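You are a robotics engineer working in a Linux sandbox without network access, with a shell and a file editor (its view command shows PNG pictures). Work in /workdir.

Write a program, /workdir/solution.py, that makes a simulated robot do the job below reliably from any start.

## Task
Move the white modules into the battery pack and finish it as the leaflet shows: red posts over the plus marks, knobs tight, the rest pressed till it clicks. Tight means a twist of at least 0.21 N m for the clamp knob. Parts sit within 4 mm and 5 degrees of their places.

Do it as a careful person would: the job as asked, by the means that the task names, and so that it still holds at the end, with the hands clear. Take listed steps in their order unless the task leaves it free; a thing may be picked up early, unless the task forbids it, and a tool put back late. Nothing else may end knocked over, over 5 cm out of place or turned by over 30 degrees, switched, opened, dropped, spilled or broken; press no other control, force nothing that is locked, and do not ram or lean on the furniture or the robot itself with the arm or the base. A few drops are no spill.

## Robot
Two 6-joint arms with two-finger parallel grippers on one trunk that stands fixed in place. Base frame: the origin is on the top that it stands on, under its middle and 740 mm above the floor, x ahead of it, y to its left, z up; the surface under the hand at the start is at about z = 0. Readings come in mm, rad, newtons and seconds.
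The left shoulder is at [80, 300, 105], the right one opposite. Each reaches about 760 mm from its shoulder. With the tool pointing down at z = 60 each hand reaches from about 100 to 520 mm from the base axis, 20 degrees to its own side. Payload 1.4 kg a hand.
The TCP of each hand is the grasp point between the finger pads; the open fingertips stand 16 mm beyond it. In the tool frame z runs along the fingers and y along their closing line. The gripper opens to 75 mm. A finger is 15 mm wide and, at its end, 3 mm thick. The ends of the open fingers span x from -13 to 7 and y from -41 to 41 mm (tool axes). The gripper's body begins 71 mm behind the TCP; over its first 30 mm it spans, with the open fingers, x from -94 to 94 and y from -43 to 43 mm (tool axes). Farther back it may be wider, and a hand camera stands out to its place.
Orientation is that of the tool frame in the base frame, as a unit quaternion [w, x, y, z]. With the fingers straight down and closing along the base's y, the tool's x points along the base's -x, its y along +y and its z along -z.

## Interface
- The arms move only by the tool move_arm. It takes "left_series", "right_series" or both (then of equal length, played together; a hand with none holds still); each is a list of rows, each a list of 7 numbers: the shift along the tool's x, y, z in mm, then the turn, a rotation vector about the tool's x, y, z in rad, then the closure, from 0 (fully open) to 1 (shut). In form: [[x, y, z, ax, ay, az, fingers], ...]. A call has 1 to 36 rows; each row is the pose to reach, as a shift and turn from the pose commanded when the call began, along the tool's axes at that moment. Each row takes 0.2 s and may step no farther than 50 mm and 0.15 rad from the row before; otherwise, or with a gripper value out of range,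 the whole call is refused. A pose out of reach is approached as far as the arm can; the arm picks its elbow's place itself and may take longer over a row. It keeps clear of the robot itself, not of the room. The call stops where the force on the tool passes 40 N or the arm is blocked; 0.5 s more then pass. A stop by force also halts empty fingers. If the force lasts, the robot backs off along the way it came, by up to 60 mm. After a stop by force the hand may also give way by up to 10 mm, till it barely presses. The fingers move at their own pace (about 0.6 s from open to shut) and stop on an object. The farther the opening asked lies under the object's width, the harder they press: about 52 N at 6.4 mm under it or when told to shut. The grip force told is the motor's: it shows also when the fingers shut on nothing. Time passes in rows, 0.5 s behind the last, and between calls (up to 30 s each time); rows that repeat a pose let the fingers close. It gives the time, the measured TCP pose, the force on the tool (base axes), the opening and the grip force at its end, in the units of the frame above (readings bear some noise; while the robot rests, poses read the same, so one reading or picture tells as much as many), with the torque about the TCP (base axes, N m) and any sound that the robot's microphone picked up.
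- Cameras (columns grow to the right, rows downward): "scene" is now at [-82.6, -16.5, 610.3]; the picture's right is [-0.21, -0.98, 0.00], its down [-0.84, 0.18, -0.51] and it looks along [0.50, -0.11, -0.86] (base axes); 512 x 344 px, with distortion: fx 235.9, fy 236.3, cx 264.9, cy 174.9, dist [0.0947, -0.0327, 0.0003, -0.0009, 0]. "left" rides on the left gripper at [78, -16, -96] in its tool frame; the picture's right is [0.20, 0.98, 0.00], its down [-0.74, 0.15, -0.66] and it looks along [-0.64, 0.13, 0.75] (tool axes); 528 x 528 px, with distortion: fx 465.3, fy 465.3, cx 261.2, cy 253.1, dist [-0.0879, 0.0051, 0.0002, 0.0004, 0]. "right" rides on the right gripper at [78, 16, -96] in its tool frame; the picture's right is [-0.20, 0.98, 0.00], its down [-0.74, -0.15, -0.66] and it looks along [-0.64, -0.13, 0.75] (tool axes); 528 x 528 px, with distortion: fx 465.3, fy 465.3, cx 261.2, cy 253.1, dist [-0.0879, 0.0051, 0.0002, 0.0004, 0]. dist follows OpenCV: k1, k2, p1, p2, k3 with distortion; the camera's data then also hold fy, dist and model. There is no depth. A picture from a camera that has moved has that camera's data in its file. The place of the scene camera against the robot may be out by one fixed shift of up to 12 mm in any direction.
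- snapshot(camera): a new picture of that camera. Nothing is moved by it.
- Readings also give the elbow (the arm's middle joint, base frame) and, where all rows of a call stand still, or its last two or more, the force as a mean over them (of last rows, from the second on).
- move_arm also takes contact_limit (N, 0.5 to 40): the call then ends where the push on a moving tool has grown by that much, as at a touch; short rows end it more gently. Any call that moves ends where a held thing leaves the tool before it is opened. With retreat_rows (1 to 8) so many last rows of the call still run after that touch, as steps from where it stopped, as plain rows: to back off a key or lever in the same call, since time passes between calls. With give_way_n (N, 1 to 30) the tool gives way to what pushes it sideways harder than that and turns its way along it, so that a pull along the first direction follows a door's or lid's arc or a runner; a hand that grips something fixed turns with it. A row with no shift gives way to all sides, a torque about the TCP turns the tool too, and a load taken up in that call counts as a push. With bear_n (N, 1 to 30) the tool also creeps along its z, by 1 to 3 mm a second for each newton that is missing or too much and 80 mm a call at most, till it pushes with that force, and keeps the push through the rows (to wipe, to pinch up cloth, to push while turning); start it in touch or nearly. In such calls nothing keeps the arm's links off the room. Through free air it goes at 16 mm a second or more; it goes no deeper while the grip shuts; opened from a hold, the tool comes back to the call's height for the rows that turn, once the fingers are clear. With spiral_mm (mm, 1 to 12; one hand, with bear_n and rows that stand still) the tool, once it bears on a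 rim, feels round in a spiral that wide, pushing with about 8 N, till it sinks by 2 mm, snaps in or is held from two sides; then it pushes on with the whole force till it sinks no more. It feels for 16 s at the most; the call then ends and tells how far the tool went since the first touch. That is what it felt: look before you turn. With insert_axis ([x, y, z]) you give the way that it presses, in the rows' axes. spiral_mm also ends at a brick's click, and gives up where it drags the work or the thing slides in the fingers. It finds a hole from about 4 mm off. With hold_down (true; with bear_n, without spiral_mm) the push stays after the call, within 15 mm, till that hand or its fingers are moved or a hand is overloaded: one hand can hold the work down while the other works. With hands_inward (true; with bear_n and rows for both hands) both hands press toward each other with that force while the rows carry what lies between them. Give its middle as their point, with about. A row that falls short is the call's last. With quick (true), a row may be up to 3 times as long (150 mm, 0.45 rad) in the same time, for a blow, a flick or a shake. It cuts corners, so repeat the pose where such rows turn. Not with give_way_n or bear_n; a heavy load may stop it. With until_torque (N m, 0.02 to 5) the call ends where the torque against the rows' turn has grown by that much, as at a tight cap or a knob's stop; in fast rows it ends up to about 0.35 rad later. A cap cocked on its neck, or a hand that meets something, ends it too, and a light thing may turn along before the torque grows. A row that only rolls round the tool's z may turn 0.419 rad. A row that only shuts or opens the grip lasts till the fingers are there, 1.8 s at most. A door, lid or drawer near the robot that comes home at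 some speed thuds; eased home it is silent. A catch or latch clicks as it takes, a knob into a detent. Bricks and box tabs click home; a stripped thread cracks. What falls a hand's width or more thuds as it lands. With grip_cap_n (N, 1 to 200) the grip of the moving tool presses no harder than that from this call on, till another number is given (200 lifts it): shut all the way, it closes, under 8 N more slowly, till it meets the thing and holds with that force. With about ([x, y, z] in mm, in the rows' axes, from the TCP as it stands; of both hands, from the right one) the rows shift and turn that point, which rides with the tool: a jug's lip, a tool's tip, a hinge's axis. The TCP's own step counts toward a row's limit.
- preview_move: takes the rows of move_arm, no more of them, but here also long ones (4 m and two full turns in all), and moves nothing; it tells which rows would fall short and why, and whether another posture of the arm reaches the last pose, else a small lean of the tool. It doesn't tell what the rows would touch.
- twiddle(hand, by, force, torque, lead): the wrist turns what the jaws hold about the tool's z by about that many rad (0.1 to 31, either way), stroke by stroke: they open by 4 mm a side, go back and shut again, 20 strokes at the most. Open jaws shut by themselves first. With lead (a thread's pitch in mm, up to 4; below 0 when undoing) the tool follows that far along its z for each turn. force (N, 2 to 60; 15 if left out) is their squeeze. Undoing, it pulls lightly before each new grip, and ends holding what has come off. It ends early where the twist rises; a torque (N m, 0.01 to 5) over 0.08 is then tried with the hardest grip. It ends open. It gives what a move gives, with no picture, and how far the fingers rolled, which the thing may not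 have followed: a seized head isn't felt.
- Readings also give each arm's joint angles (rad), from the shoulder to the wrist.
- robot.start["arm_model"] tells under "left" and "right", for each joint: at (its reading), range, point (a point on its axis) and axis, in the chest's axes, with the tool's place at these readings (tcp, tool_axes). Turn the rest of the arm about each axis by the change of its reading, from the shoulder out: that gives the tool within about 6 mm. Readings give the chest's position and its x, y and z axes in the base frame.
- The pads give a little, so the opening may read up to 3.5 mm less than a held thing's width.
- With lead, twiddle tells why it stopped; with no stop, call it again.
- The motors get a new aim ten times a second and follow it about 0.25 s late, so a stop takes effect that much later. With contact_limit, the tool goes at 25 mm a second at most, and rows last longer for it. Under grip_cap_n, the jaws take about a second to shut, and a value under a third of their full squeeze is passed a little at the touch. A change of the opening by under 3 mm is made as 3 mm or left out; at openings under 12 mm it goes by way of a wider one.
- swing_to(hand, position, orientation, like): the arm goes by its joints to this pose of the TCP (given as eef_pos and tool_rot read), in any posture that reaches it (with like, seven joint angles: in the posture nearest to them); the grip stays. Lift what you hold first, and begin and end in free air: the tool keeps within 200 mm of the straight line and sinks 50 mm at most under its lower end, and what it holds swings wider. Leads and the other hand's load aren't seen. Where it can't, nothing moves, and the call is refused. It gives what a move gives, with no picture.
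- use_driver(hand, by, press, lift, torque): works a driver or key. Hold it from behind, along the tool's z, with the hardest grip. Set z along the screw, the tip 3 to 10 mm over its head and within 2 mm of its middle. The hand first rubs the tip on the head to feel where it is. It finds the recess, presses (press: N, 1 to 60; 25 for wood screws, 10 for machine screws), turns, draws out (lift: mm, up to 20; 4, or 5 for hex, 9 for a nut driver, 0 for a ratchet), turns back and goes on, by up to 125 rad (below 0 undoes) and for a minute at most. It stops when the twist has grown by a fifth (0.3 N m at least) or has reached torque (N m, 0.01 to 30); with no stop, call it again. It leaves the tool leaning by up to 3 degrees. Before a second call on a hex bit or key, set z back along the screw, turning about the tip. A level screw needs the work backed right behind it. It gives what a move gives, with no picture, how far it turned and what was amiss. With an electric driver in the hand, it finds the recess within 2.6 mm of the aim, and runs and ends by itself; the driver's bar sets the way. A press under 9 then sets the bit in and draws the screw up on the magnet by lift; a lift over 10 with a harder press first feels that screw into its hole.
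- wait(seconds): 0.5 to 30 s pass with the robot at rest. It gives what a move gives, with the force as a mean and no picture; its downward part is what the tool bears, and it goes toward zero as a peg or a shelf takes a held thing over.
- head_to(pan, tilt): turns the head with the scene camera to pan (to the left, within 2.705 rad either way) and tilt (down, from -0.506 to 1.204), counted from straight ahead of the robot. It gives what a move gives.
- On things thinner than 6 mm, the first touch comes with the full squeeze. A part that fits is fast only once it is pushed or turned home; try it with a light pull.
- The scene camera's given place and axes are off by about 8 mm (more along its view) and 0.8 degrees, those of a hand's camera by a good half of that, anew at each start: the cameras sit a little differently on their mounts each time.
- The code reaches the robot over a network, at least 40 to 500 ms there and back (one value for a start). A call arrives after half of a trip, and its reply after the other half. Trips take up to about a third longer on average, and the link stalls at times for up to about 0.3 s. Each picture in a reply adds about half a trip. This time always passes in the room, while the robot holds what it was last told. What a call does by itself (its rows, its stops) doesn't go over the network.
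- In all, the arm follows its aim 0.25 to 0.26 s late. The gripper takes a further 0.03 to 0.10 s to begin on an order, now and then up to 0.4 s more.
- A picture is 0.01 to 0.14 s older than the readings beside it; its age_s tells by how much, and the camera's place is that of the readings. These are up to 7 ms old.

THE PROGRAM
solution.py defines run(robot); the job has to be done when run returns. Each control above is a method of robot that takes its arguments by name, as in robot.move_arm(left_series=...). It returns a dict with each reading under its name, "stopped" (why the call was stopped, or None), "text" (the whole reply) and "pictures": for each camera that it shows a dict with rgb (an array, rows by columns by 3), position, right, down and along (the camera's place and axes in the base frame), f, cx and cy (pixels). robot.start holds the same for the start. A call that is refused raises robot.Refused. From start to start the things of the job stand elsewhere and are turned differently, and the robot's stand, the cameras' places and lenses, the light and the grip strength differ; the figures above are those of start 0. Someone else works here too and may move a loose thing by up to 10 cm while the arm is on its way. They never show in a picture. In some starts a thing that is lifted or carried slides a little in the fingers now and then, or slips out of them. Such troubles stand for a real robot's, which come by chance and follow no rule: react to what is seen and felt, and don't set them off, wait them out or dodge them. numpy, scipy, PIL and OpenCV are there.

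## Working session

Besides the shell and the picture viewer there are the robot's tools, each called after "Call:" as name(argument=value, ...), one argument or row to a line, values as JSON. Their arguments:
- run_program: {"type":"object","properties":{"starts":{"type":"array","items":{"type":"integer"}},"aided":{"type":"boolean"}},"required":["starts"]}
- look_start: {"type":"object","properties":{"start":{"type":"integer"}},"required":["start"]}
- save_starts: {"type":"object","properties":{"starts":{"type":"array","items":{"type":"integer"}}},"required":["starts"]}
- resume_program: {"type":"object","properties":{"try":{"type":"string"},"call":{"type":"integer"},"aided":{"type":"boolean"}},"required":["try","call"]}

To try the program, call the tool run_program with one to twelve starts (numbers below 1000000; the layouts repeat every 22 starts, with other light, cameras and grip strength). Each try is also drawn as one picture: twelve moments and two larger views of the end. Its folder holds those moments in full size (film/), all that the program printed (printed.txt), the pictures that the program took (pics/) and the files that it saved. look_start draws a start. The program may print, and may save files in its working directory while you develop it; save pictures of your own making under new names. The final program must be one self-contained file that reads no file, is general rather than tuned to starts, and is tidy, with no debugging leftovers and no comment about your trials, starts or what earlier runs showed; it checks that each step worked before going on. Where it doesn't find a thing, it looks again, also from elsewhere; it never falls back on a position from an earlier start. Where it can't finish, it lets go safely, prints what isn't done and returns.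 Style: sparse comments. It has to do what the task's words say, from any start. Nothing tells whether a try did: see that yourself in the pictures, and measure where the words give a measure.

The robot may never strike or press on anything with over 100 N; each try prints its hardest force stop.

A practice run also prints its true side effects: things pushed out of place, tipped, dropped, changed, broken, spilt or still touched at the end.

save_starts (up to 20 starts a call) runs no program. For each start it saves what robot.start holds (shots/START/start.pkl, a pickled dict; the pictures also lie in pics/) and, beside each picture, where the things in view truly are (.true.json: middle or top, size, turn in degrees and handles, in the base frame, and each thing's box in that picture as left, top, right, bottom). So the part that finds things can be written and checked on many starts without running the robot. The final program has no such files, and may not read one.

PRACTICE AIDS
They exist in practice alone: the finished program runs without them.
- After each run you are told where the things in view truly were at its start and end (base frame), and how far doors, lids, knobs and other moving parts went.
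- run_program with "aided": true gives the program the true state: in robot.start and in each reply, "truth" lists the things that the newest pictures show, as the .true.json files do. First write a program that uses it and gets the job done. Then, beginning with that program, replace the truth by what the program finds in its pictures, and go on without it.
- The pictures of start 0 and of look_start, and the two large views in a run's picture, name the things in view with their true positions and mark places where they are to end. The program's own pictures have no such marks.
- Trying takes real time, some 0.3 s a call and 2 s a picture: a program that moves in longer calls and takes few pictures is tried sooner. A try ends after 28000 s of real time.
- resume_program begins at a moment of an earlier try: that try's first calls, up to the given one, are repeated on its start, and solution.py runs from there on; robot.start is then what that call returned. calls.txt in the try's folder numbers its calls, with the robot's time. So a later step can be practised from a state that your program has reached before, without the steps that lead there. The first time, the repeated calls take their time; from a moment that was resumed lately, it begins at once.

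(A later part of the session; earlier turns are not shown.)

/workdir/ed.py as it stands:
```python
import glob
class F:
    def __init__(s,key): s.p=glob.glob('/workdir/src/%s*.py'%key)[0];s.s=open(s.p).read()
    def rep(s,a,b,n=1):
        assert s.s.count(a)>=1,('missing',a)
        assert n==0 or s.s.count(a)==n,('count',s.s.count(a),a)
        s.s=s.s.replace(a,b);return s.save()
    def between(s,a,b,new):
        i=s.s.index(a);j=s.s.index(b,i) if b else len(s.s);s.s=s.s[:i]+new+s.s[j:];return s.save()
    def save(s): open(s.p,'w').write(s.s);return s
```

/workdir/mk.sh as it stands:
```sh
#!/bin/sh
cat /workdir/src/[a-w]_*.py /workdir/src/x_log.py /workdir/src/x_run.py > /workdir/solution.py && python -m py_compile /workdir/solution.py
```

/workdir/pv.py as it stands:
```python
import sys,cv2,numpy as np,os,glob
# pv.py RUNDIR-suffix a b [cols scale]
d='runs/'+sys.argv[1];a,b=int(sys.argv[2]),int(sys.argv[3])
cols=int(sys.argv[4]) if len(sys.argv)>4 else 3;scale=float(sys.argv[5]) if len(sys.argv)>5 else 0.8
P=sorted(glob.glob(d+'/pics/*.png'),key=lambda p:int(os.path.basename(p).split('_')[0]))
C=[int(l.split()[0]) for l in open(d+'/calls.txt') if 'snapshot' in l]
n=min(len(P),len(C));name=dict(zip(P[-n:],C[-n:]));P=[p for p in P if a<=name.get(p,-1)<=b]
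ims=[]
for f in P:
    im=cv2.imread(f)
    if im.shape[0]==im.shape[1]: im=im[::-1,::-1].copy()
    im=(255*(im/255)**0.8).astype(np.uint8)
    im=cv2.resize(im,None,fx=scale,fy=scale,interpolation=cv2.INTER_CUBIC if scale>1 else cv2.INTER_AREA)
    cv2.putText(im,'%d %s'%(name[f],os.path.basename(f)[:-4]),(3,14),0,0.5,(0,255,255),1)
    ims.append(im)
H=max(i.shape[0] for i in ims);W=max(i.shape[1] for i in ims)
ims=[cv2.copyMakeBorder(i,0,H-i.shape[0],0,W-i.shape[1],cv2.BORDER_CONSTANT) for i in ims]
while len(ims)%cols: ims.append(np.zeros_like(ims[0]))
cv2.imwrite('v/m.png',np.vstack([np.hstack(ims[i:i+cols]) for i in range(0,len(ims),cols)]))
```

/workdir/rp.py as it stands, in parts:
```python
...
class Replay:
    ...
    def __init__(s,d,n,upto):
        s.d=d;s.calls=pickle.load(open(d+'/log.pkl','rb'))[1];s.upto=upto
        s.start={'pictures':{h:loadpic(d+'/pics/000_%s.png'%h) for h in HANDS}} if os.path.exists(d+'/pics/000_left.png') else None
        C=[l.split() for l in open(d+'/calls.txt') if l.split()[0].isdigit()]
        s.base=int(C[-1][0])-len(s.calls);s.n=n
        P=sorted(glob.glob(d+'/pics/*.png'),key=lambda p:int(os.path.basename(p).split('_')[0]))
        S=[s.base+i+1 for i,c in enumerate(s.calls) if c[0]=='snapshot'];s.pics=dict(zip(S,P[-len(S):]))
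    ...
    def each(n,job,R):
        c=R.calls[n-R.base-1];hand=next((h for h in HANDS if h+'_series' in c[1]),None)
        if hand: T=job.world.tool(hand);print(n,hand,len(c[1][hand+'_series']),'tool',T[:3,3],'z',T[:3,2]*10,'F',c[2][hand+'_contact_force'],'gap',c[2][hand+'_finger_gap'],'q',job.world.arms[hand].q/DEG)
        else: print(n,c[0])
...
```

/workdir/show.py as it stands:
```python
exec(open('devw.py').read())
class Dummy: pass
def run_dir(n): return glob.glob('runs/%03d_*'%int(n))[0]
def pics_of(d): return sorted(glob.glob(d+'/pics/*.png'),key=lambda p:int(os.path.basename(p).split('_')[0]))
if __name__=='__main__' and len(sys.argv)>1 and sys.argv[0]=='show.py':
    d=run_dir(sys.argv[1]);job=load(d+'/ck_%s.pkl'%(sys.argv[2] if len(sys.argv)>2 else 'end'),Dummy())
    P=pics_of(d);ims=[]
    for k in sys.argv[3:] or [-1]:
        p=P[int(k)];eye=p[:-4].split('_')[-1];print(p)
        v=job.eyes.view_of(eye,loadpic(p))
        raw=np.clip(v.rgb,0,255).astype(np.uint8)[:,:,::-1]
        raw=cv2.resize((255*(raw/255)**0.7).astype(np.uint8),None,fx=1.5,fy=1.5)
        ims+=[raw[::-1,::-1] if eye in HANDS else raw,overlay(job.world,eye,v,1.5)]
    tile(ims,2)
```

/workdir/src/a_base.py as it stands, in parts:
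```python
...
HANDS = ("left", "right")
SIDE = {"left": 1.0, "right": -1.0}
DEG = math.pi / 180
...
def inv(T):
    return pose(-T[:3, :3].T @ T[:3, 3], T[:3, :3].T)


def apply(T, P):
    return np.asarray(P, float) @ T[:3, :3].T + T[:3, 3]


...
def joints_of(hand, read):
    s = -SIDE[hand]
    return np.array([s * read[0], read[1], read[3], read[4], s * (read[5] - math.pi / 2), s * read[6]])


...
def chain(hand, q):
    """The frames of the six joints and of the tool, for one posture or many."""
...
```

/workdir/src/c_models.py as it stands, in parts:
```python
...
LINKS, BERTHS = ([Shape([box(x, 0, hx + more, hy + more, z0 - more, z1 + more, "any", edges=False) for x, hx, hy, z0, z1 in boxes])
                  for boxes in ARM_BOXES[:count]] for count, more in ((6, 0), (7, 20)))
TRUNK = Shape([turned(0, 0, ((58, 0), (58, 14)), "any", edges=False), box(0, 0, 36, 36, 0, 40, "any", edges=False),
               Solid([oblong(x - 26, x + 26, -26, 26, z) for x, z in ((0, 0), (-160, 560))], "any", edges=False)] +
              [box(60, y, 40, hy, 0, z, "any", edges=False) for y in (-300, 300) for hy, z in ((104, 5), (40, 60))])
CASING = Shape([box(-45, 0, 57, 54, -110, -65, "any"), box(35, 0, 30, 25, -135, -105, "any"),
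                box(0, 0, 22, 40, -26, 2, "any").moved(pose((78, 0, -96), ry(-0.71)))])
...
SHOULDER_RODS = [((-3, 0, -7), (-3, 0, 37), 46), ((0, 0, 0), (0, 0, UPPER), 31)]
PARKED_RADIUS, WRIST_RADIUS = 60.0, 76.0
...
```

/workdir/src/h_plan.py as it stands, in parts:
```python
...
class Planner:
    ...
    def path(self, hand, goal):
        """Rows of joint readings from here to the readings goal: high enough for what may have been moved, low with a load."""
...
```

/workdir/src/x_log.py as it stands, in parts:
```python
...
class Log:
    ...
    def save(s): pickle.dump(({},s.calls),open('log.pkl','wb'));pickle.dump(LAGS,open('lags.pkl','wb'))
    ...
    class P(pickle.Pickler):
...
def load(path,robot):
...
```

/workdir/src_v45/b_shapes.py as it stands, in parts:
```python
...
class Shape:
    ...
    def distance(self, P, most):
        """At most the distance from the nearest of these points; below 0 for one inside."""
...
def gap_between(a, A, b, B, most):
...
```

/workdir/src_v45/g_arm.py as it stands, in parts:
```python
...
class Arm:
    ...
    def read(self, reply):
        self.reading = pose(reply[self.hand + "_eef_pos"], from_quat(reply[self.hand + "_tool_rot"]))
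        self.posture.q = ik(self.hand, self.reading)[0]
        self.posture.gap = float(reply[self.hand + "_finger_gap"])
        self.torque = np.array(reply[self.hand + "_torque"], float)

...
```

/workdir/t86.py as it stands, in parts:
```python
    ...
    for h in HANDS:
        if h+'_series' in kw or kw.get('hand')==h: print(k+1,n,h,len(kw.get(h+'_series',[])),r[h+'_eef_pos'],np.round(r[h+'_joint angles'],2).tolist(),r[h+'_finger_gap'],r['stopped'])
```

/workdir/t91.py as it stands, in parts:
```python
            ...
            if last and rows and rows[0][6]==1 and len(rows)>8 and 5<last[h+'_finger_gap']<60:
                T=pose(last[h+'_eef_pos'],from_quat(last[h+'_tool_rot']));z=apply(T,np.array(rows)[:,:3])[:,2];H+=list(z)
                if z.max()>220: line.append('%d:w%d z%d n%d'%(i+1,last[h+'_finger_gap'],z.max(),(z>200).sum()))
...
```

View /workdir/runs/047_start118/film/10_1756s.png

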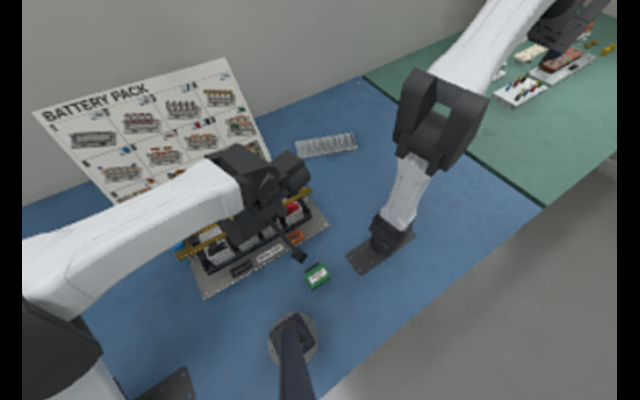

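```bash
cd /workdir; export OMP_NUM_THREADS=1 OPENBLAS_NUM_THREADS=1; cat > t95.py <<'E'
import sys;sys.argv=['x']
exec(open('rp.py').read())
import re
rows=[]
for d in sorted(glob.glob('runs/0[2-4]*')):
    if not os.path.exists(d+'/log.pkl'): continue
    C=pickle.load(open(d+'/log.pkl','rb'))[1];last=None
    for n,c in enumerate(C,1):
        r=c[2]
        if 'left_joint angles' not in r: continue
        for h in HANDS:
            if h+'_series' in c[1]:
                q=joints_of(h,r[h+'_joint angles']);k=[k for k in r if 'leant' in k]
                if k: print(d[5:],n,h,(joints_of(h,last[h+'_joint angles'])/DEG).round(),(q/DEG).round(),len(c[1][h+'_series']),k[0][4:].replace('leant on something, up to',''),'gap',r[h+'_finger_gap'],r[h+'_eef_pos'])
                rows.append((*(q*(SIDE[h],1,1,1,SIDE[h],SIDE[h])),bool(k),h=='left'))
        last=r
np.save('allq.npy',rows);print(len(rows))
E
python t95.py; sed -n '/^def chain/,/^def fk/p' src/a_base.py; grep -n "UPPER" src/a_base.py | head -4
```

```text
035_start68 729 left [-90.   6. 142.  33. -49.  92.] [-93.   3. 137.  48. -49.  85.] 11 left forearm  10 N gap 75.0 [202.7, 81.3, 72.0]
036_start93 560 right [ 36.   4. 127.  77.  13. -25.] [ 36.   3. 133.  69.  14. -28.] 6 right forearm  14 N gap 34.0 [189.6, -281.7, 42.2]
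036_start93 562 right [ 36.   3. 133.  69.  14. -28.] [ 35.   2. 133.  69.  14. -28.] 6 right forearm  14 N gap 34.0 [189.6, -281.6, 41.8]
036_start93 563 right [ 35.   2. 133.  69.  14. -28.] [ 35.   2. 133.  69.  14. -28.] 6 right forearm  13 N gap 34.0 [189.4, -281.7, 41.5]
036_start93 564 right [ 35.   2. 133.  69.  14. -28.] [ 35.   2. 133.  69.  14. -28.] 6 right forearm  12 N gap 34.0 [189.4, -281.8, 41.4]
036_start93 565 right [ 35.   2. 133.  69.  14. -28.] [ 35.   1. 136.  64.  14. -28.] 7 right forearm  24 N gap 34.4 [193.7, -279.9, 29.7]
036_start93 566 right [ 35.   1. 136.  64.  14. -28.] [ 36.   1. 135.  64.  14. -28.] 4 right forearm  18 N gap 34.0 [194.7, -279.0, 30.2]
036_start93 567 right [ 36.   1. 135.  64.  14. -28.] [ 36. -30. 125.  82.  15. -28.] 10 right forearm  6 N gap 34.0 [188.3, -285.0, 142.1]
037_start30 2883 left [78. -3. 58. 74.  1.  0.] [-107.  -13.  128.   77.  -41. -103.] 36 left forearm  23 N gap 40.0 [82.6, 115.6, 88.1]
037_start30 2885 left [-107.  -14.  128.   77.  -41. -103.] [-107.  -29.  124.   82.  -40. -103.] 9 left forearm  5 N gap 40.0 [83.2, 123.1, 148.8]
037_start30 3376 left [-88.   5. 130.  45. -48.  95.] [-90.   8. 134.  37. -55.  92.] 6 left wrist  5 N gap 55.0 [220.8, 42.8, 72.9]
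039_start106 666 left [-42.  20. 118.  71.  22. -32.] [-43.  20. 122.  64.  23. -34.] 7 left forearm  6 N gap 75.0 [129.3, 114.4, 17.7]
039_start106 667 left [-43.  20. 122.  64.  23. -34.] [-43.  -5. 113.  83.  23. -34.] 10 left forearm  5 N gap 75.0 [127.1, 119.9, 141.2]
039_start106 673 left [-42.  20. 117.  72.  22. -32.] [-43.  21. 122.  64.  23. -34.] 8 left forearm  6 N gap 63.0 [130.7, 113.5, 17.5]
039_start106 674 left [-43.  21. 122.  64.  23. -34.] [-43.  -4. 112.  83.  23. -34.] 10 left forearm  5 N gap 63.0 [129.4, 117.4, 141.2]
039_start106 682 left [-43.  21. 116.  72.  22. -31.] [-43.  21. 120.  65.  23. -33.] 8 left forearm  9 N gap 63.0 [137.3, 110.2, 18.2]
039_start106 683 left [-43.  21. 120.  65.  23. -33.] [-43.  -2. 111.  83.  22. -33.] 10 left forearm  7 N gap 63.0 [133.7, 114.0, 139.3]
039_start109 817 left [-39.  15. 115.  79.  22. -35.] [-42.  16. 122.  71.  24. -37.] 6 left forearm  8 N gap 67.0 [122.8, 118.8, 46.2]
039_start109 821 left [-39.  16. 114.  80.  22. -34.] [-42.  16. 122.  71.  24. -37.] 6 left forearm  9 N gap 67.0 [123.9, 118.3, 46.1]
045_start111 688 right [106. -20. 138.  53.  46.  72.] [ 96. -18. 144.  35.  41.  59.] 7 right forearm  17 N gap 67.7 [119.5, -71.4, 39.6]
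047_start118 671 left [77. -3. 57. 74.  0.  0.] [-101.  -20.  137.   52.  -41.  -67.] 36 left forearm  7 N gap 74.5 [98.8, 87.9, 70.1]
047_start118 672 left [-101.  -20.  137.   52.  -41.  -67.] [-101.  -21.  122.   68.  -41.  -66.] 14 left forearm  9 N gap 74.5 [99.1, 87.6, 139.2]
047_start118 673 left [-101.  -21.  122.   68.  -41.  -66.] [-102.  -20.  137.   52.  -40.  -67.] 8 left forearm  15 N gap 74.5 [93.3, 84.6, 69.8]
047_start118 677 left [-102.  -20.  137.   52.  -40.  -67.] [-94. -17. 142.  37. -38. -58.] 7 left forearm  22 N gap 74.5 [116.3, 73.2, 37.8]
36201
def chain(hand, q):
    """The frames of the six joints and of the tool, for one posture or many."""
    frames, T, c, s = [], pose(arm_foot(hand)), np.cos(q), np.sin(q)
    for k, (axis, origin) in enumerate(JOINTS):
        i, j = (axis + 1) % 3, (axis + 2) % 3
        step = np.zeros(c.shape[:-1] + (4, 4)) + pose(origin)
        step[..., i, i] = step[..., j, j] = c[..., k]
        step[..., j, i], step[..., i, j] = s[..., k], -s[..., k]
        T = T @ step
        frames.append(T)
    return frames + [T @ pose(TOOL)]


def fk(hand, q):
123:UPPER, FORE, FORE_BEND, WRIST = 264.0, math.hypot(245, 60), math.atan2(60, 245), 74.0
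125:JOINTS = ((2, (0, 0, 105)), (1, (20, 0, 0)), (1, (0, 0, UPPER)), (1, (-60, 0, 245)), (0, (0, 0, WRIST)), (2, (0, 0, 0)))
191:    span = (r * r + h * h - UPPER ** 2 - FORE ** 2) / (2 * UPPER * FORE)
193:    shoulder = np.arctan2(r, h) - np.arctan2(FORE * np.sin(bend), UPPER + FORE * np.cos(bend))
```

```bash
cd /workdir; export OMP_NUM_THREADS=1 OPENBLAS_NUM_THREADS=1; cat > t96.py <<'E'
import sys;sys.argv=['x']
exec(open('rp.py').read())
A=np.load('allq.npy');Q=A[:,:6]/DEG;L=A[:,6]>0;left=A[:,7]>0
for i in np.flatnonzero(L):
    q=Q[i];h='left';fr=chain(h,q*DEG)
    out=[]
    for name,idx in (('wrist',[3,4,5]),('arm',[0,1,2]),('q1q2',[1,2]),('q0-3',[0,1,2,3])):
        near=np.abs(Q[:,idx]-q[idx]).max(1)<4;out.append('%s %d/%d'%(name,(near&L).sum(),near.sum()))
    print('L' if left[i] else 'R',q.round(),out,'elbow',fr[2][:3,3].round(),'wrist',fr[3][:3,3].round())
E
python t96.py | cut -c1-220
```

```text
L [-93.   3. 137.  48. -49.  85.] ['wrist 1/7', 'arm 1/5', 'q1q2 3/97', 'q0-3 1/3'] elbow [ 58. 268. 369.] wrist [ 48.  64. 220.]
R [-36.   3. 133.  69. -14.  28.] ['wrist 4/9', 'arm 6/18', 'q1q2 6/130', 'q0-3 4/4'] elbow [ 86. 282. 369.] wrist [260. 157. 236.]
R [-35.   2. 133.  69. -14.  28.] ['wrist 4/9', 'arm 6/15', 'q1q2 6/130', 'q0-3 4/4'] elbow [ 85. 282. 369.] wrist [260. 158. 236.]
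R [-35.   2. 133.  69. -14.  28.] ['wrist 4/9', 'arm 6/15', 'q1q2 6/130', 'q0-3 4/4'] elbow [ 85. 282. 369.] wrist [260. 158. 236.]
R [-35.   2. 133.  69. -14.  28.] ['wrist 4/9', 'arm 6/15', 'q1q2 6/130', 'q0-3 4/4'] elbow [ 85. 282. 369.] wrist [260. 158. 236.]
R [-35.   1. 136.  64. -14.  28.] ['wrist 2/6', 'arm 6/10', 'q1q2 7/112', 'q0-3 2/5'] elbow [ 80. 286. 369.] wrist [253. 163. 232.]
R [-36.   1. 135.  64. -14.  28.] ['wrist 2/6', 'arm 6/10', 'q1q2 7/116', 'q0-3 2/5'] elbow [ 80. 286. 369.] wrist [253. 162. 233.]
R [-36. -30. 125.  82. -15.  28.] ['wrist 1/3', 'arm 1/4', 'q1q2 2/130', 'q0-3 1/2'] elbow [-31. 365. 334.] wrist [171. 220. 374.]
L [-107.  -13.  128.   77.  -41. -103.] ['wrist 1/5', 'arm 1/1', 'q1q2 1/433', 'q0-3 1/1'] elbow [ 72. 339. 362.] wrist [ -1. 103. 313.]
L [-107.  -29.  124.   82.  -40. -103.] ['wrist 1/4', 'arm 1/3', 'q1q2 2/145', 'q0-3 1/3'] elbow [ 92. 405. 335.] wrist [ 19. 167. 376.]
L [-90.   8. 134.  37. -55.  92.] ['wrist 1/13', 'arm 1/29', 'q1q2 1/123', 'q0-3 1/22'] elbow [ 60. 241. 366.] wrist [ 59.  45. 207.]
L [-43.  20. 122.  64.  23. -34.] ['wrist 3/7', 'arm 3/10', 'q1q2 3/69', 'q0-3 3/4'] elbow [140. 225. 353.] wrist [284.  89. 196.]
L [-43.  -5. 113.  83.  23. -34.] ['wrist 3/11', 'arm 3/144', 'q1q2 3/1082', 'q0-3 3/6'] elbow [ 58. 302. 368.] wrist [243. 131. 349.]
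L [-43.  21. 122.  64.  23. -34.] ['wrist 3/4', 'arm 3/8', 'q1q2 3/73', 'q0-3 3/4'] elbow [142. 223. 352.] wrist [286.  88. 195.]
L [-43.  -4. 112.  83.  23. -34.] ['wrist 3/11', 'arm 3/206', 'q1q2 3/1060', 'q0-3 3/6'] elbow [ 61. 299. 368.] wrist [245. 129. 348.]
L [-43.  21. 120.  65.  23. -33.] ['wrist 3/3', 'arm 3/13', 'q1q2 3/115', 'q0-3 3/4'] elbow [143. 222. 352.] wrist [290.  86. 199.]
L [-43.  -2. 111.  83.  22. -33.] ['wrist 3/11', 'arm 3/236', 'q1q2 3/1205', 'q0-3 3/5'] elbow [ 67. 294. 369.] wrist [250. 121. 346.]
L [-42.  16. 122.  71.  24. -37.] ['wrist 2/5', 'arm 2/13', 'q1q2 2/108', 'q0-3 2/2'] elbow [128. 239. 359.] wrist [283.  98. 219.]
L [-42.  16. 122.  71.  24. -37.] ['wrist 2/5', 'arm 2/13', 'q1q2 2/110', 'q0-3 2/3'] elbow [129. 238. 359.] wrist [284.  97. 219.]
R [-96. -18. 144.  35. -41. -59.] ['wrist 2/3', 'arm 2/3', 'q1q2 2/173', 'q0-3 2/3'] elbow [ 66. 360. 356.] wrist [ 43. 128. 259.]
L [-101.  -20.  137.   52.  -41.  -67.] ['wrist 2/5', 'arm 2/4', 'q1q2 2/285', 'q0-3 2/4'] elbow [ 73. 369. 353.] wrist [ 27. 127. 296.]
L [-101.  -21.  122.   68.  -41.  -66.] ['wrist 1/2', 'arm 1/2', 'q1q2 1/527', 'q0-3 1/2'] elbow [ 74. 374. 351.] wrist [ 28. 127. 364.]
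L [-102.  -20.  137.   52.  -40.  -67.] ['wrist 2/4', 'arm 2/4', 'q1q2 2/277', 'q0-3 2/4'] elbow [ 74. 369. 353.] wrist [ 25. 129. 296.]
L [-94. -17. 142.  37. -38. -58.] ['wrist 2/4', 'arm 2/6', 'q1q2 2/188', 'q0-3 2/3'] elbow [ 64. 355. 358.] wrist [ 47. 122. 263.]
```

```bash
cd /workdir; export OMP_NUM_THREADS=1 OPENBLAS_NUM_THREADS=1; cat > t96.py <<'E'
import sys;sys.argv=['x']
exec(open('rp.py').read())
A=np.load('allq.npy');Q=A[:,:6]/DEG;L=A[:,6]>0;left=A[:,7]>0
for i in np.flatnonzero(L):
    h='left' if left[i] else 'right';q=Q[i]*(SIDE[h],1,1,1,SIDE[h],SIDE[h]);fr=chain(h,q*DEG)
    print(h[0],q.round(),'trunk',[round(gap_between(LINKS[k],fr[k],TRUNK,np.eye(4),200)) for k in (2,3,4,5)],round(gap_between(CASING,fr[6],TRUNK,np.eye(4),200)),
      'casing-links',[round(gap_between(LINKS[k],fr[k],CASING,fr[6],200)) for k in (0,1,2,3)],'fore-up',round(gap_between(LINKS[3],fr[3],LINKS[1],fr[1],200)),'cam in 3',apply(inv(fr[3])@fr[6],(90,-16*SIDE[h],-110)).round(),'back in 3',apply(inv(fr[3])@fr[6],(-50,0,-176)).round())
E
python t96.py | cut -c1-220; sed -n 120,135p src/a_base.py
```

```text
l [-93.   3. 137.  48. -49.  85.] trunk [35, 14, 16, 22] 22 casing-links [107, 110, 20, 7] fore-up 125 cam in 3 [ 28. 129.  11.] back in 3 [ -1. -11.  72.]
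r [ 36.   3. 133.  69.  14. -28.] trunk [133, 93, 86, 77] 48 casing-links [14, 7, 48, 1] fore-up 89 cam in 3 [126. -60. 117.] back in 3 [-5.  5. 65.]
r [ 35.   2. 133.  69.  14. -28.] trunk [133, 93, 86, 77] 47 casing-links [13, 7, 48, 1] fore-up 89 cam in 3 [126. -60. 117.] back in 3 [-5.  5. 65.]
r [ 35.   2. 133.  69.  14. -28.] trunk [133, 93, 86, 77] 47 casing-links [13, 7, 48, 1] fore-up 89 cam in 3 [126. -60. 117.] back in 3 [-5.  5. 65.]
r [ 35.   2. 133.  69.  14. -28.] trunk [133, 93, 86, 77] 47 casing-links [13, 7, 48, 1] fore-up 89 cam in 3 [126. -60. 117.] back in 3 [-5.  5. 65.]
r [ 35.   1. 136.  64.  14. -28.] trunk [126, 87, 80, 74] 42 casing-links [6, 9, 47, 1] fore-up 88 cam in 3 [125. -62. 116.] back in 3 [-5.  5. 65.]
r [ 36.   1. 135.  64.  14. -28.] trunk [127, 87, 80, 74] 42 casing-links [6, 9, 47, 1] fore-up 89 cam in 3 [125. -62. 116.] back in 3 [-5.  5. 65.]
r [ 36. -30. 125.  82.  15. -28.] trunk [188, 178, 178, 139] 102 casing-links [43, 12, 27, 1] fore-up 94 cam in 3 [126. -62. 116.] back in 3 [-5.  5. 65.]
l [-107.  -13.  128.   77.  -41. -103.] trunk [41, 1, 49, 54] 39 casing-links [66, 62, 37, 8] fore-up 89 cam in 3 [-46. -59. 199.] back in 3 [ 1. -2. 63.]
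l [-107.  -29.  124.   82.  -40. -103.] trunk [104, 44, 92, 78] 59 casing-links [54, 64, 40, 8] fore-up 95 cam in 3 [-45. -61. 199.] back in 3 [ 1. -2. 63.]
l [-90.   8. 134.  37. -55.  92.] trunk [38, 20, 17, 31] 29 casing-links [146, 124, 18, 7] fore-up 126 cam in 3 [ 11. 124.  -3.] back in 3 [  0. -11.  73.]
l [-43.  20. 122.  64.  23. -34.] trunk [150, 108, 118, 91] 67 casing-links [69, 44, 41, 2] fore-up 143 cam in 3 [ 103. -103.   91.] back in 3 [-5.  7. 66.]
l [-43.  -5. 113.  83.  23. -34.] trunk [174, 176, 166, 135] 107 casing-links [66, 40, 21, 2] fore-up 124 cam in 3 [ 103. -103.   92.] back in 3 [-5.  7. 66.]
l [-43.  21. 122.  64.  23. -34.] trunk [151, 110, 119, 92] 67 casing-links [70, 45, 41, 2] fore-up 145 cam in 3 [ 103. -102.   92.] back in 3 [-5.  7. 66.]
l [-43.  -4. 112.  83.  23. -34.] trunk [173, 177, 166, 136] 109 casing-links [66, 41, 21, 2] fore-up 125 cam in 3 [ 103. -102.   92.] back in 3 [-5.  7. 66.]
l [-43.  21. 120.  65.  23. -33.] trunk [154, 113, 121, 97] 71 casing-links [70, 46, 41, 2] fore-up 152 cam in 3 [ 104. -101.   93.] back in 3 [-5.  7. 66.]
l [-43.  -2. 111.  83.  22. -33.] trunk [171, 176, 166, 136] 109 casing-links [67, 43, 21, 2] fore-up 130 cam in 3 [ 104. -101.   94.] back in 3 [-5.  7. 66.]
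l [-42.  16. 122.  71.  24. -37.] trunk [156, 114, 117, 102] 81 casing-links [62, 44, 42, 2] fore-up 124 cam in 3 [  97. -109.   87.] back in 3 [-5.  7. 67.]
l [-42.  16. 122.  71.  24. -37.] trunk [156, 115, 118, 103] 81 casing-links [62, 44, 42, 2] fore-up 125 cam in 3 [  97. -109.   87.] back in 3 [-5.  7. 67.]
r [ 96. -18. 144.  35.  41.  59.] trunk [51, 24, 38, 45] 24 casing-links [67, 56, 40, 8] fore-up 120 cam in 3 [ 54.  55. 198.] back in 3 [-3.  3. 63.]
l [-101.  -20.  137.   52.  -41.  -67.] trunk [57, 10, 42, 50] 34 casing-links [61, 49, 41, 8] fore-up 114 cam in 3 [ 39. -61. 201.] back in 3 [-2. -2. 63.]
l [-101.  -21.  122.   68.  -41.  -66.] trunk [70, 26, 48, 55] 42 casing-links [60, 55, 39, 8] fore-up 131 cam in 3 [ 40. -61. 201.] back in 3 [-2. -2. 63.]
l [-102.  -20.  137.   52.  -40.  -67.] trunk [59, 6, 41, 48] 32 casing-links [63, 53, 42, 8] fore-up 116 cam in 3 [ 37. -63. 201.] back in 3 [-2. -2. 63.]
l [-94. -17. 142.  37. -38. -58.] trunk [55, 28, 37, 44] 26 casing-links [65, 53, 41, 9] fore-up 127 cam in 3 [ 57. -62. 194.] back in 3 [-3. -2. 63.]

# Arm kinematics. Joints: pan, shoulder, elbow, wrist pitch, wrist yaw, roll; signs as for the right arm.

UPPER, FORE, FORE_BEND, WRIST = 264.0, math.hypot(245, 60), math.atan2(60, 245), 74.0
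TOOL = np.array([44.0, 0.0, 166.3])
JOINTS = ((2, (0, 0, 105)), (1, (20, 0, 0)), (1, (0, 0, UPPER)), (1, (-60, 0, 245)), (0, (0, 0, WRIST)), (2, (0, 0, 0)))
Q_LOW = np.array([-2.58, -1.535, 0.035, -1.535, -1.535, -2.059])
Q_HIGH = np.array([2.58, 2.059, 3.054, 1.535, 1.535, 2.059])
LEAST_ELBOW = 0.435
LINK_MASSES = ((1, (0, 0, 132), 1.47), (2, (-54, 0, 121), 0.98), (3, (-40, 0, 55), 0.47), (4, (0, 0, 35), 0.4),
               (5, (5, 0, 85), 0.65))


def arm_foot(hand):
    return np.array([60.0, 300.0 * SIDE[hand], 0.0])
```

```bash
cd /workdir; export OMP_NUM_THREADS=1 OPENBLAS_NUM_THREADS=1; cat > t96.py <<'E'
import sys;sys.argv=['x']
exec(open('rp.py').read())
A=np.load('allq.npy');A=A[np.unique((A[:,:5]/DEG/2.5).round().tolist()@np.array([1,1e2,1e4,1e6,1e8])+A[:,6]*0.5,return_index=True)[1]];Q=A[:,:6];L=A[:,6]>0;left=A[:,7]>0
fr=chain('left',Q);P=fr[3][:,:3,3];near=np.flatnonzero(np.hypot(P[:,0]+P[:,2]*160/560,P[:,1])<215);R=[]
for i in near:
    g=[gap_between(LINKS[k],fr[k][i],TRUNK,np.eye(4),200) for k in (2,3,4,5)]
    if g[1]<48:
        mast=np.linspace((0,0,0),(-160,0,560),200);M=apply(inv(fr[3][i]),mast);k=np.argmin([LINKS[3].distance(m[None],200) for m in M])
        R.append((g[1],'LEAN' if L[i] else '    ','L' if left[i] else 'R',(Q[i]/DEG).round(),np.round(g),'mast in 3',M[k].round(),'z',mast[k,2].round()))
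for r in sorted(R,key=lambda r:r[0])[:70]: print(*r[1:])
print(len(R))
E
python t96.py | cut -c1-220
```

```text
     R [-110.  -13.  123.   76.   -4.   34.] [41. -4. 44. 33.] mast in 3 [-125.   -5.  132.] z 194.0
     R [-120.  -13.  130.   68.   -4.   32.] [40. -0. 45. 42.] mast in 3 [-119.   53.  100.] z 194.0
LEAN L [-107.  -13.  128.   77.  -41. -103.] [41.  1. 49. 54.] mast in 3 [-125.  -47.    3.] z 284.0
     R [-119.  -12.  136.   61.   -4.   33.] [38.  1. 47. 43.] mast in 3 [-120.   54.  100.] z 166.0
     R [-119.  -12.  136.   62.   -4.   34.] [37.  1. 51. 44.] mast in 3 [-123.   57.  125.] z 141.0
     L [-94.  26. 111.  40. -52.  93.] [18.  2.  1. 14.] mast in 3 [ 47. -62. 126.] z 76.0
     L [-96.  15. 115.  53. -46.  82.] [21.  3.  2. 14.] mast in 3 [ -0. -63. 129.] z 121.0
     R [-103.  -21.  139.   52.  -44.  -70.] [62.  4. 45. 51.] mast in 3 [-125.  -39.  133.] z 183.0
     R [-119.  -11.  139.   57.   -4.   34.] [36.  4. 49. 44.] mast in 3 [-122.   56.  100.] z 149.0
     R [-106.  -20.  138.   53.  -46.  -72.] [61.  5. 48. 49.] mast in 3 [-126.  -25.  133.] z 180.0
     L [-93.  26. 111.  41. -51.  93.] [21.  5.  3. 16.] mast in 3 [ 48. -63. 131.] z 73.0
     L [-102.  -20.  137.   52.  -40.  -67.] [58.  6. 41. 48.] mast in 3 [-120.  -52.  127.] z 194.0
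LEAN L [-102.  -20.  137.   52.  -40.  -67.] [59.  6. 41. 48.] mast in 3 [-120.  -53.  125.] z 197.0
     L [-93.  25. 110.  42. -52.  93.] [23.  6.  5. 18.] mast in 3 [ 49. -65. 130.] z 79.0
     L [-93.  26. 111.  41. -51.  93.] [22.  6.  4. 17.] mast in 3 [ 48. -64. 131.] z 73.0
LEAN L [-101.  -20.  137.   52.  -41.  -67.] [57. 10. 42. 50.] mast in 3 [-118.  -57.  129.] z 191.0
     L [-94.   3. 134.  49. -54.  82.] [33. 11.  8. 27.] mast in 3 [-73. -73. 112.] z 113.0
     L [-93.  25. 109.  43. -50.  93.] [26. 11.  8. 21.] mast in 3 [ 51. -69. 135.] z 82.0
     L [-93.  24. 109.  44. -50.  93.] [28. 12. 10. 23.] mast in 3 [ 51. -70. 137.] z 82.0
     L [-92.  24. 109.  45. -50.  93.] [30. 12. 10. 23.] mast in 3 [ 52. -71. 137.] z 84.0
     R [-94.   5. 128.  55. -48.  82.] [30. 13. 10. 25.] mast in 3 [-65. -68. 133.] z 104.0
     R [-115.  -20.  114.   81.    3. -114.] [73. 13. 57. 64.] mast in 3 [-139.    3.  144.] z 265.0
     R [-113.  -19.  143.   54.    2.   40.] [62. 13. 65. 50.] mast in 3 [-138.   26.  145.] z 129.0
     R [-113.  -21.  140.   58.    2.   40.] [65. 13. 66. 50.] mast in 3 [-140.   23.  148.] z 144.0
LEAN L [-93.   3. 137.  48. -49.  85.] [35. 14. 16. 22.] mast in 3 [-88. -64. 139.] z 70.0
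     R [-113.  -21.  139.   60.    2.   40.] [66. 14. 67. 51.] mast in 3 [-141.   22.  147.] z 149.0
     L [-93.   3. 137.  48. -49.  85.] [34. 14. 16. 23.] mast in 3 [-87. -65. 138.] z 70.0
     L [-91.   6. 142.  33. -49.  91.] [37. 14. 13. 23.] mast in 3 [-76. -77. 121.] z 68.0
     L [-93.  21. 107.  50. -53.  93.] [30. 15. 11. 24.] mast in 3 [ 47. -73. 139.] z 107.0
     L [-90.   6. 142.  33. -49.  92.] [38. 15. 13. 24.] mast in 3 [-76. -76. 127.] z 62.0
     L [-91.   5. 142.  34. -49.  91.] [39. 16. 13. 25.] mast in 3 [-75. -75. 132.] z 62.0
     L [-96.  10. 107.  66. -46.  81.] [30. 16. 14. 25.] mast in 3 [ -5. -76. 141.] z 169.0
     L [-101.  -28.  150.   35.  -43.  -65.] [83. 17. 49. 57.] mast in 3 [-135.  -54.  143.] z 180.0
     R [-113.  -23.  134.   66.    2.   40.] [70. 17. 68. 51.] mast in 3 [-144.   17.  150.] z 169.0
     L [-96.  -9. 153.  44. -55.  84.] [48. 18. 63. 43.] mast in 3 [-142.  -75.   21.] z 166.0
     L [-107.  -25.  147.   44.  -10.  -25.] [79. 18. 64. 48.] mast in 3 [-140.  -11.  146.] z 158.0
     R [-93.  28.  96.  63. -48.  87.] [39. 18. 16. 26.] mast in 3 [ 60. -77. 145.] z 118.0
     L [-92.  23. 105.  51. -47.  94.] [36. 18. 16. 28.] mast in 3 [ 53. -76. 144.] z 101.0
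     L [-91.   2. 138.  42. -49.  90.] [42. 19. 16. 29.] mast in 3 [-75. -77. 142.] z 73.0
     R [-105.  -25.  150.   40.  -41.  -67.] [80. 19. 59. 57.] mast in 3 [-140.  -21.  147.] z 149.0
     R [-101.  -32.  144.   40.  -41.  -65.] [95. 19. 51. 52.] mast in 3 [-137.  -66.  143.] z 231.0
     R [-105.  -29.  133.   56.  -45.  -70.] [97. 20. 52. 58.] mast in 3 [-139.  -48.  146.] z 245.0
     L [-98.  34.  77.  81. -49.  81.] [25. 20. 23. 29.] mast in 3 [ 76. -63. 143.] z 169.0
LEAN L [-90.   8. 134.  37. -55.  92.] [38. 20. 17. 31.] mast in 3 [-45. -78. 143.] z 65.0
     R [-111.  -21.  116.   83.   -5.   34.] [79. 21. 67. 55.] mast in 3 [-149.  -16.  154.] z 242.0
     R [-90.   8. 135.  39. -50.  90.] [40. 21. 18. 31.] mast in 3 [-54. -79. 143.] z 59.0
     R [-97. -23. 151.  28. -47. -55.] [69. 21. 47. 50.] mast in 3 [-115.  -70.  145.] z 158.0
     L [-107.  -28.  140.   53.  -10.  -25.] [87. 21. 65. 46.] mast in 3 [-142.  -19.  150.] z 189.0
     R [-108.  -27.  146.   47.  -44.  -71.] [82. 21. 62. 59.] mast in 3 [-142.   -8.  149.] z 163.0
     L [-94.  -3. 128.  61. -54.  82.] [41. 21. 19. 34.] mast in 3 [-77. -78. 143.] z 127.0
     R [-89.   9. 135.  39. -50.  91.] [41. 21. 18. 31.] mast in 3 [-54. -79. 146.] z 56.0
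     R [-101.  -32.  143.   41.  -41.  -65.] [98. 21. 53. 55.] mast in 3 [-137.  -68.  146.] z 234.0
     L [-99.  35.  84.  72. -49.  81.] [17. 22. 23. 30.] mast in 3 [ 78. -50. 144.] z 127.0
     L [-92.  22. 101.  54. -47.  94.] [41. 22. 20. 32.] mast in 3 [ 62. -80. 147.] z 115.0
     L [-108.  -28.  144.   49.  -10.  -25.] [86. 22. 67. 49.] mast in 3 [-143.  -10.  150.] z 172.0
     L [-101.  -22.  122.   67.  -40.  -67.] [73. 23. 48. 55.] mast in 3 [-119.  -70.  142.] z 250.0
     L [-92.   0. 133.  50. -50.  85.] [42. 23. 19. 32.] mast in 3 [-69. -80. 144.] z 98.0
     R [-89.   9. 135.  39. -48.  90.] [41. 23. 20. 32.] mast in 3 [-53. -81. 146.] z 53.0
     R [-96. -18. 144.  35. -41. -59.] [49. 23. 38. 44.] mast in 3 [-96. -72. 145.] z 152.0
     L [-96.  34.  76.  81. -42. -99.] [31. 23. 29. 34.] mast in 3 [ 81. -76. 148.] z 169.0
     R [-89.   9. 135.  38. -48.  90.] [41. 23. 19. 31.] mast in 3 [-52. -81. 145.] z 56.0
     L [ -98.   35.   80.   76.  -42. -101.] [23. 23. 25. 33.] mast in 3 [ 81. -58. 146.] z 146.0
LEAN R [-96. -18. 144.  35. -41. -59.] [51. 24. 38. 45.] mast in 3 [-95. -73. 147.] z 149.0
     R [-89.  13. 127.  65. -17.  30.] [38. 24. 34. 24.] mast in 3 [-82. -82. 136.] z 56.0
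     L [-92.   3. 127.  56. -45.  89.] [39. 24. 23. 33.] mast in 3 [-55. -81. 146.] z 107.0
     L [-112.  -28.  142.   55.  -47.  -81.] [90. 24. 70. 64.] mast in 3 [-148.   14.  155.] z 169.0
     R [-89.  12. 127.  67. -17.  30.] [39. 26. 37. 24.] mast in 3 [-83. -83. 139.] z 56.0
     L [-98.  35.  82.  72. -48.  82.] [24. 26. 28. 35.] mast in 3 [ 84. -57. 149.] z 129.0
     R [-89.   7. 134.  41. -48.  90.] [43. 26. 23. 34.] mast in 3 [-51. -83. 150.] z 62.0
LEAN L [-101.  -21.  122.   68.  -41.  -66.] [70. 26. 48. 55.] mast in 3 [-117.  -72.  144.] z 245.0
321
```

```bash
cd /workdir; export OMP_NUM_THREADS=1 OPENBLAS_NUM_THREADS=1; python - <<'E'
from ed import F
h=F('h')
h.between('''    for points, rods in ((P''','''    return least


def turns_of''','''    block = (frames[3] @ (*WRIST_BLOCK[:3], 1))[:, None, :3]
    for points, radii, rods in ((P, balls[:, 3], [MAST, *FIXED_RODS, (column + 80 * Z, column + 370 * Z, PARKED_RADIUS)]),
                                ((P - shoulder[:, None, :3, 3]) @ shoulder[:, :3, :3], balls[:, 3], SHOULDER_RODS),
                                (block, WRIST_BLOCK[3], [MAST])):
        for a, b, radius in rods:
            along = np.subtract(b, a)
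            off = points - a - np.clip((points - a) @ along / (along @ along), 0, 1)[..., None] * along
            least = np.minimum(least, (np.linalg.norm(off, axis=-1) - radii).min(1) - radius)
''')
c=F('c')
c.rep('''FIXED_RODS = [((32, 0, 33), (-248, 0, 557), 23), ((0, 0, 0), (-160, 0, 560), 26), ((-14, 0, -39), (1, 0, 29), 51)] + \\''',
'''WRIST_BLOCK, MAST = (-62, 0, 67, 75), ((0, 0, 0), (-160, 0, 560), 26)
FIXED_RODS = [((32, 0, 33), (-248, 0, 557), 23), ((-14, 0, -39), (1, 0, 29), 51)] + \\''')
E
./mk.sh; cp s0.txt s0_old.txt; cp s1.txt s1_old.txt; (python sim.py 0 v > s0.txt &) ; python sim.py 1 v > s1.txt; sleep 20; diff <(cat s0_old.txt s1_old.txt | sed 's/ [0-9]*s$//' | tr '|' '\n') <(cat s0.txt s1.txt | sed 's/ [0-9]*s$//' | tr '|' '\n') | grep '^[<>]'; grep -c "NONE\|LOST\|LOOP" s0.txt s1.txt
```

```text
<  moni 8L41(210,70)L0 
>  moni 8L41(189,-60)L0 
<  knob 1R0 5R24(80,120)L0 
>  knob 1R0 5R24(130,70)L0 
<  plug 16*L12(172,-16)R45(270,-430)R0
>  plug 16*L12(150,66)R45(270,-430)R0
<  link 1L0 4R0(140,-20)L0 8*L20(140,-20)L0 
>  link 1L0 4R0(140,-20)L0 9*L20(140,-20)L0 
s0.txt:0
s1.txt:0
```

```bash
cd /workdir; for s in 129 116 120; do echo == $s; grep -B12 -A3 LETDOWN runs/047_start$s/dbg.txt | grep -v "press\|^[0-9]* ---" | cut -c1-150; done; echo; sed -n '/^786/,$p' runs/047_start117/dbg.txt | head -0; grep -n -B3 -A22 "pick cell monitor left lean 36" runs/047_start117/dbg.txt | cut -c1-150
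```

```text
== 129
684 costs [20.5]
684 pick cell monitor left lean 1 gap 75 [186.6 572.3  10.7] 
692 at grasp [-0.5 -0.7 -0.7 | -0.0 -0.1 -0.2] gap 55.1 56.4
694 put cell monitor None lean 1 [128.7 -27.7  10.9]
700 over [-0.5 -5.4 1.2 | -0.0 -0.1 -0.1] down [0.9 0.6 0.9 | 0.1 0.1 0.1] []
703 costs [15.0]
705 pick cell monitor right lean 36 gap 75 [129.  -28.9  10.9] 
714 at grasp [0.6 0.9 1.0 | 0.2 -0.0 0.1] gap 55.1 56.4
716 LETDOWN 15.0 23.1
716 put cell monitor None lean 33 [510.  -85.4  10.9]
721 over [0.9 -6.3 -0.8 | -0.3 -0.0 0.0] down [2.2 -0.2 0.9 | -0.0 -0.1 -0.1] []
724 costs [16.2]
724 pick cell monitor right lean 36 gap 75 [507.8 -86.3  10.9] 
732 at grasp [0.6 -0.8 -0.0 | 0.0 -0.1 0.1] gap 55.1 56.4
734 load 0.67 [0.5 0.1 -1.6 | -0.8 2.9 -0.7]
734 LETDOWN 16.2 24.3
734 put cell monitor None lean 33 [510.  -85.4  10.9]
739 over [0.1 -6.3 -0.1 | -0.3 0.3 0.2] down [0.0 -0.5 2.4 | 0.3 -0.1 0.3] []
== 116
750 costs [11.1]
750 pick service plug left lean 1 gap 62 [408.  480.7  16.3] 
758 at grasp [-0.3 0.3 -0.7 | 0.1 -0.2 -0.0] gap 41.2 42.1
760 put service plug None lean 2 [363.2 377.1  17.2]
765 over [-0.8 -5.3 -1.1 | 0.0 0.0 -0.2] down [-4.9 2.3 3.2 | 0.4 -0.3 0.7] []
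768 costs [8.2]
768 pick service plug left lean 38 gap 68 [357.6 377.1  17.2] 
775 at grasp [0.8 0.4 0.8 | -0.1 -0.6 -0.0] gap 47.0 47.5
777 LETDOWN 8.2 12.0
777 put service plug None lean 37 [ 316.4 -140.    17.2]
784 over [0.1 -6.0 -2.2 | -0.1 -0.1 -0.0] down [-0.1 1.4 2.4 | -0.3 -0.1 0.1] []
== 120
672 costs [12.1]
672 pick service plug left lean 29 gap 62 [565.5 319.7  12.4] 
681 at grasp [-1.3 -0.4 -0.3 | 0.0 -0.2 -0.2] gap 41.1 42.1
683 put service plug None lean 20 [410.  366.4  17.2]
689 over [0.4 -5.6 -0.4 | 0.1 0.0 -0.2] down [-0.2 1.4 -0.2 | 0.0 -0.0 -0.3] []
692 costs [8.1]
692 pick service plug left lean 38 gap 68 [410.2 366.8  17.2] 
702 at grasp [2.3 0.1 0.7 | 0.0 0.1 -0.2] gap 47.0 47.5
704 LETDOWN 8.1 11.6
704 put service plug None lean 37 [420.  173.6  17.2]
710 over [-0.8 -4.8 -0.3 | -0.1 -0.1 -0.0] down [-1.4 1.6 1.3 | 0.5 0.0 0.3] []

276-720 over [-0.9 -3.9 -0.6 | -0.1 0.0 0.3] down [-1.9 0.7 1.3 | 0.1 -0.1 0.4] []
277-723 ---
278-723 costs [8.1]
279:723 pick cell monitor left lean 36 gap 75 [390.  368.9  10.9] 
280-731 at grasp [-0.3 -0.1 -0.1 | -0.0 0.1 0.1] gap 55.0 56.4
281-733 ---
282-733 put cell monitor None lean 56 [307.3 586.7   6.8]
283-740 over [-0.1 -0.4 12.2 | -0.0 0.1 -0.3] down [-1.0 1.2 0.9 | 0.5 -0.1 0.4] []
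284-743 ---
285-743 costs [5.5]
286-743 pick cell monitor left lean 0 gap 75 [307.5 585.2   7. ] 
287-750 at grasp [-0.5 0.9 1.1 | -0.1 0.1 -0.1] gap 55.2 56.4
288-752 ---
289-752 put cell monitor None lean 0 [ 90. 110.   0.]
290-760 helper 0.75 [-0.1 -0.6 -0.1 | -0.0 -0.0 0.0]
291-761 over [1.2 0.0 4.9 | -0.2 -0.2 -0.2] down [-0.4 -0.0 0.3 | -0.1 0.1 -0.2] []
292-766 ---
293-766 costs [0.0]
294-766 pick cell monitor left lean 0 gap 75 [ 89.8 109.4   0. ] 
295-769 label -0.43 free 30 plain 0.00 votes 8.96
296-769 label -0.43 free 30 plain 0.00 votes 8.74
297-771 label -0.48 free 30 plain 0.00 votes 8.50
298-771 label -0.49 free 30 plain 0.00 votes 8.26
299-774 at grasp [-0.5 0.2 1.1 | -0.0 -0.2 -0.1] gap 55.0 56.4
300-776 label -0.57 free 30 plain 0.00 votes 7.97
301-776 ---
```

```bash
cd /workdir; grep -c "label" runs/047*/dbg.txt; grep label runs/047*/dbg.txt | cut -c1-100 | head -40; python pv.py 047_start117 744 790 4 0.6
```

```text
runs/047_start116/dbg.txt:9
runs/047_start117/dbg.txt:10
runs/047_start118/dbg.txt:1
runs/047_start119/dbg.txt:2
runs/047_start120/dbg.txt:2
runs/047_start129/dbg.txt:1
runs/047_start116/dbg.txt:42 label 0.74 free 30 plain 0.00 votes 0.37
runs/047_start116/dbg.txt:726 label -0.44 free 30 plain 0.00 votes 8.57
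runs/047_start116/dbg.txt:726 label -0.44 free 30 plain 0.00 votes 8.35
runs/047_start116/dbg.txt:728 label -0.48 free 30 plain 0.00 votes 8.11
runs/047_start116/dbg.txt:728 label -0.48 free 30 plain 0.00 votes 7.87
runs/047_start116/dbg.txt:734 label -0.57 free 30 plain 0.00 votes 7.58
runs/047_start116/dbg.txt:736 label -0.58 free 30 plain 0.00 votes 7.30
runs/047_start116/dbg.txt:738 label -0.57 free 30 plain 0.00 votes 7.01
runs/047_start116/dbg.txt:750 label -0.44 free 30 plain 0.00 votes 6.79
runs/047_start117/dbg.txt:32 label 0.70 free 30 plain 0.00 votes 0.35
runs/047_start117/dbg.txt:49 label 0.46 free 30 plain 0.00 votes 0.58
runs/047_start117/dbg.txt:769 label -0.43 free 30 plain 0.00 votes 8.96
runs/047_start117/dbg.txt:769 label -0.43 free 30 plain 0.00 votes 8.74
runs/047_start117/dbg.txt:771 label -0.48 free 30 plain 0.00 votes 8.50
runs/047_start117/dbg.txt:771 label -0.49 free 30 plain 0.00 votes 8.26
runs/047_start117/dbg.txt:776 label -0.57 free 30 plain 0.00 votes 7.97
runs/047_start117/dbg.txt:779 label -0.57 free 30 plain 0.00 votes 7.69
runs/047_start117/dbg.txt:781 label -0.57 free 30 plain 0.00 votes 7.40
runs/047_start117/dbg.txt:790 label -0.44 free 30 plain 0.00 votes 7.18
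runs/047_start118/dbg.txt:16 label 0.60 free 30 plain 0.00 votes 0.30
runs/047_start119/dbg.txt:41 label 0.54 free 30 plain 0.00 votes 0.27
runs/047_start119/dbg.txt:55 label 0.57 free 30 plain 0.00 votes 0.55
runs/047_start120/dbg.txt:32 label 0.72 free 18 plain 0.00 votes 0.22
runs/047_start120/dbg.txt:72 label 0.60 free 30 plain 0.00 votes 0.52
runs/047_start129/dbg.txt:49 label 0.60 free 30 plain 0.00 votes 0.30
```

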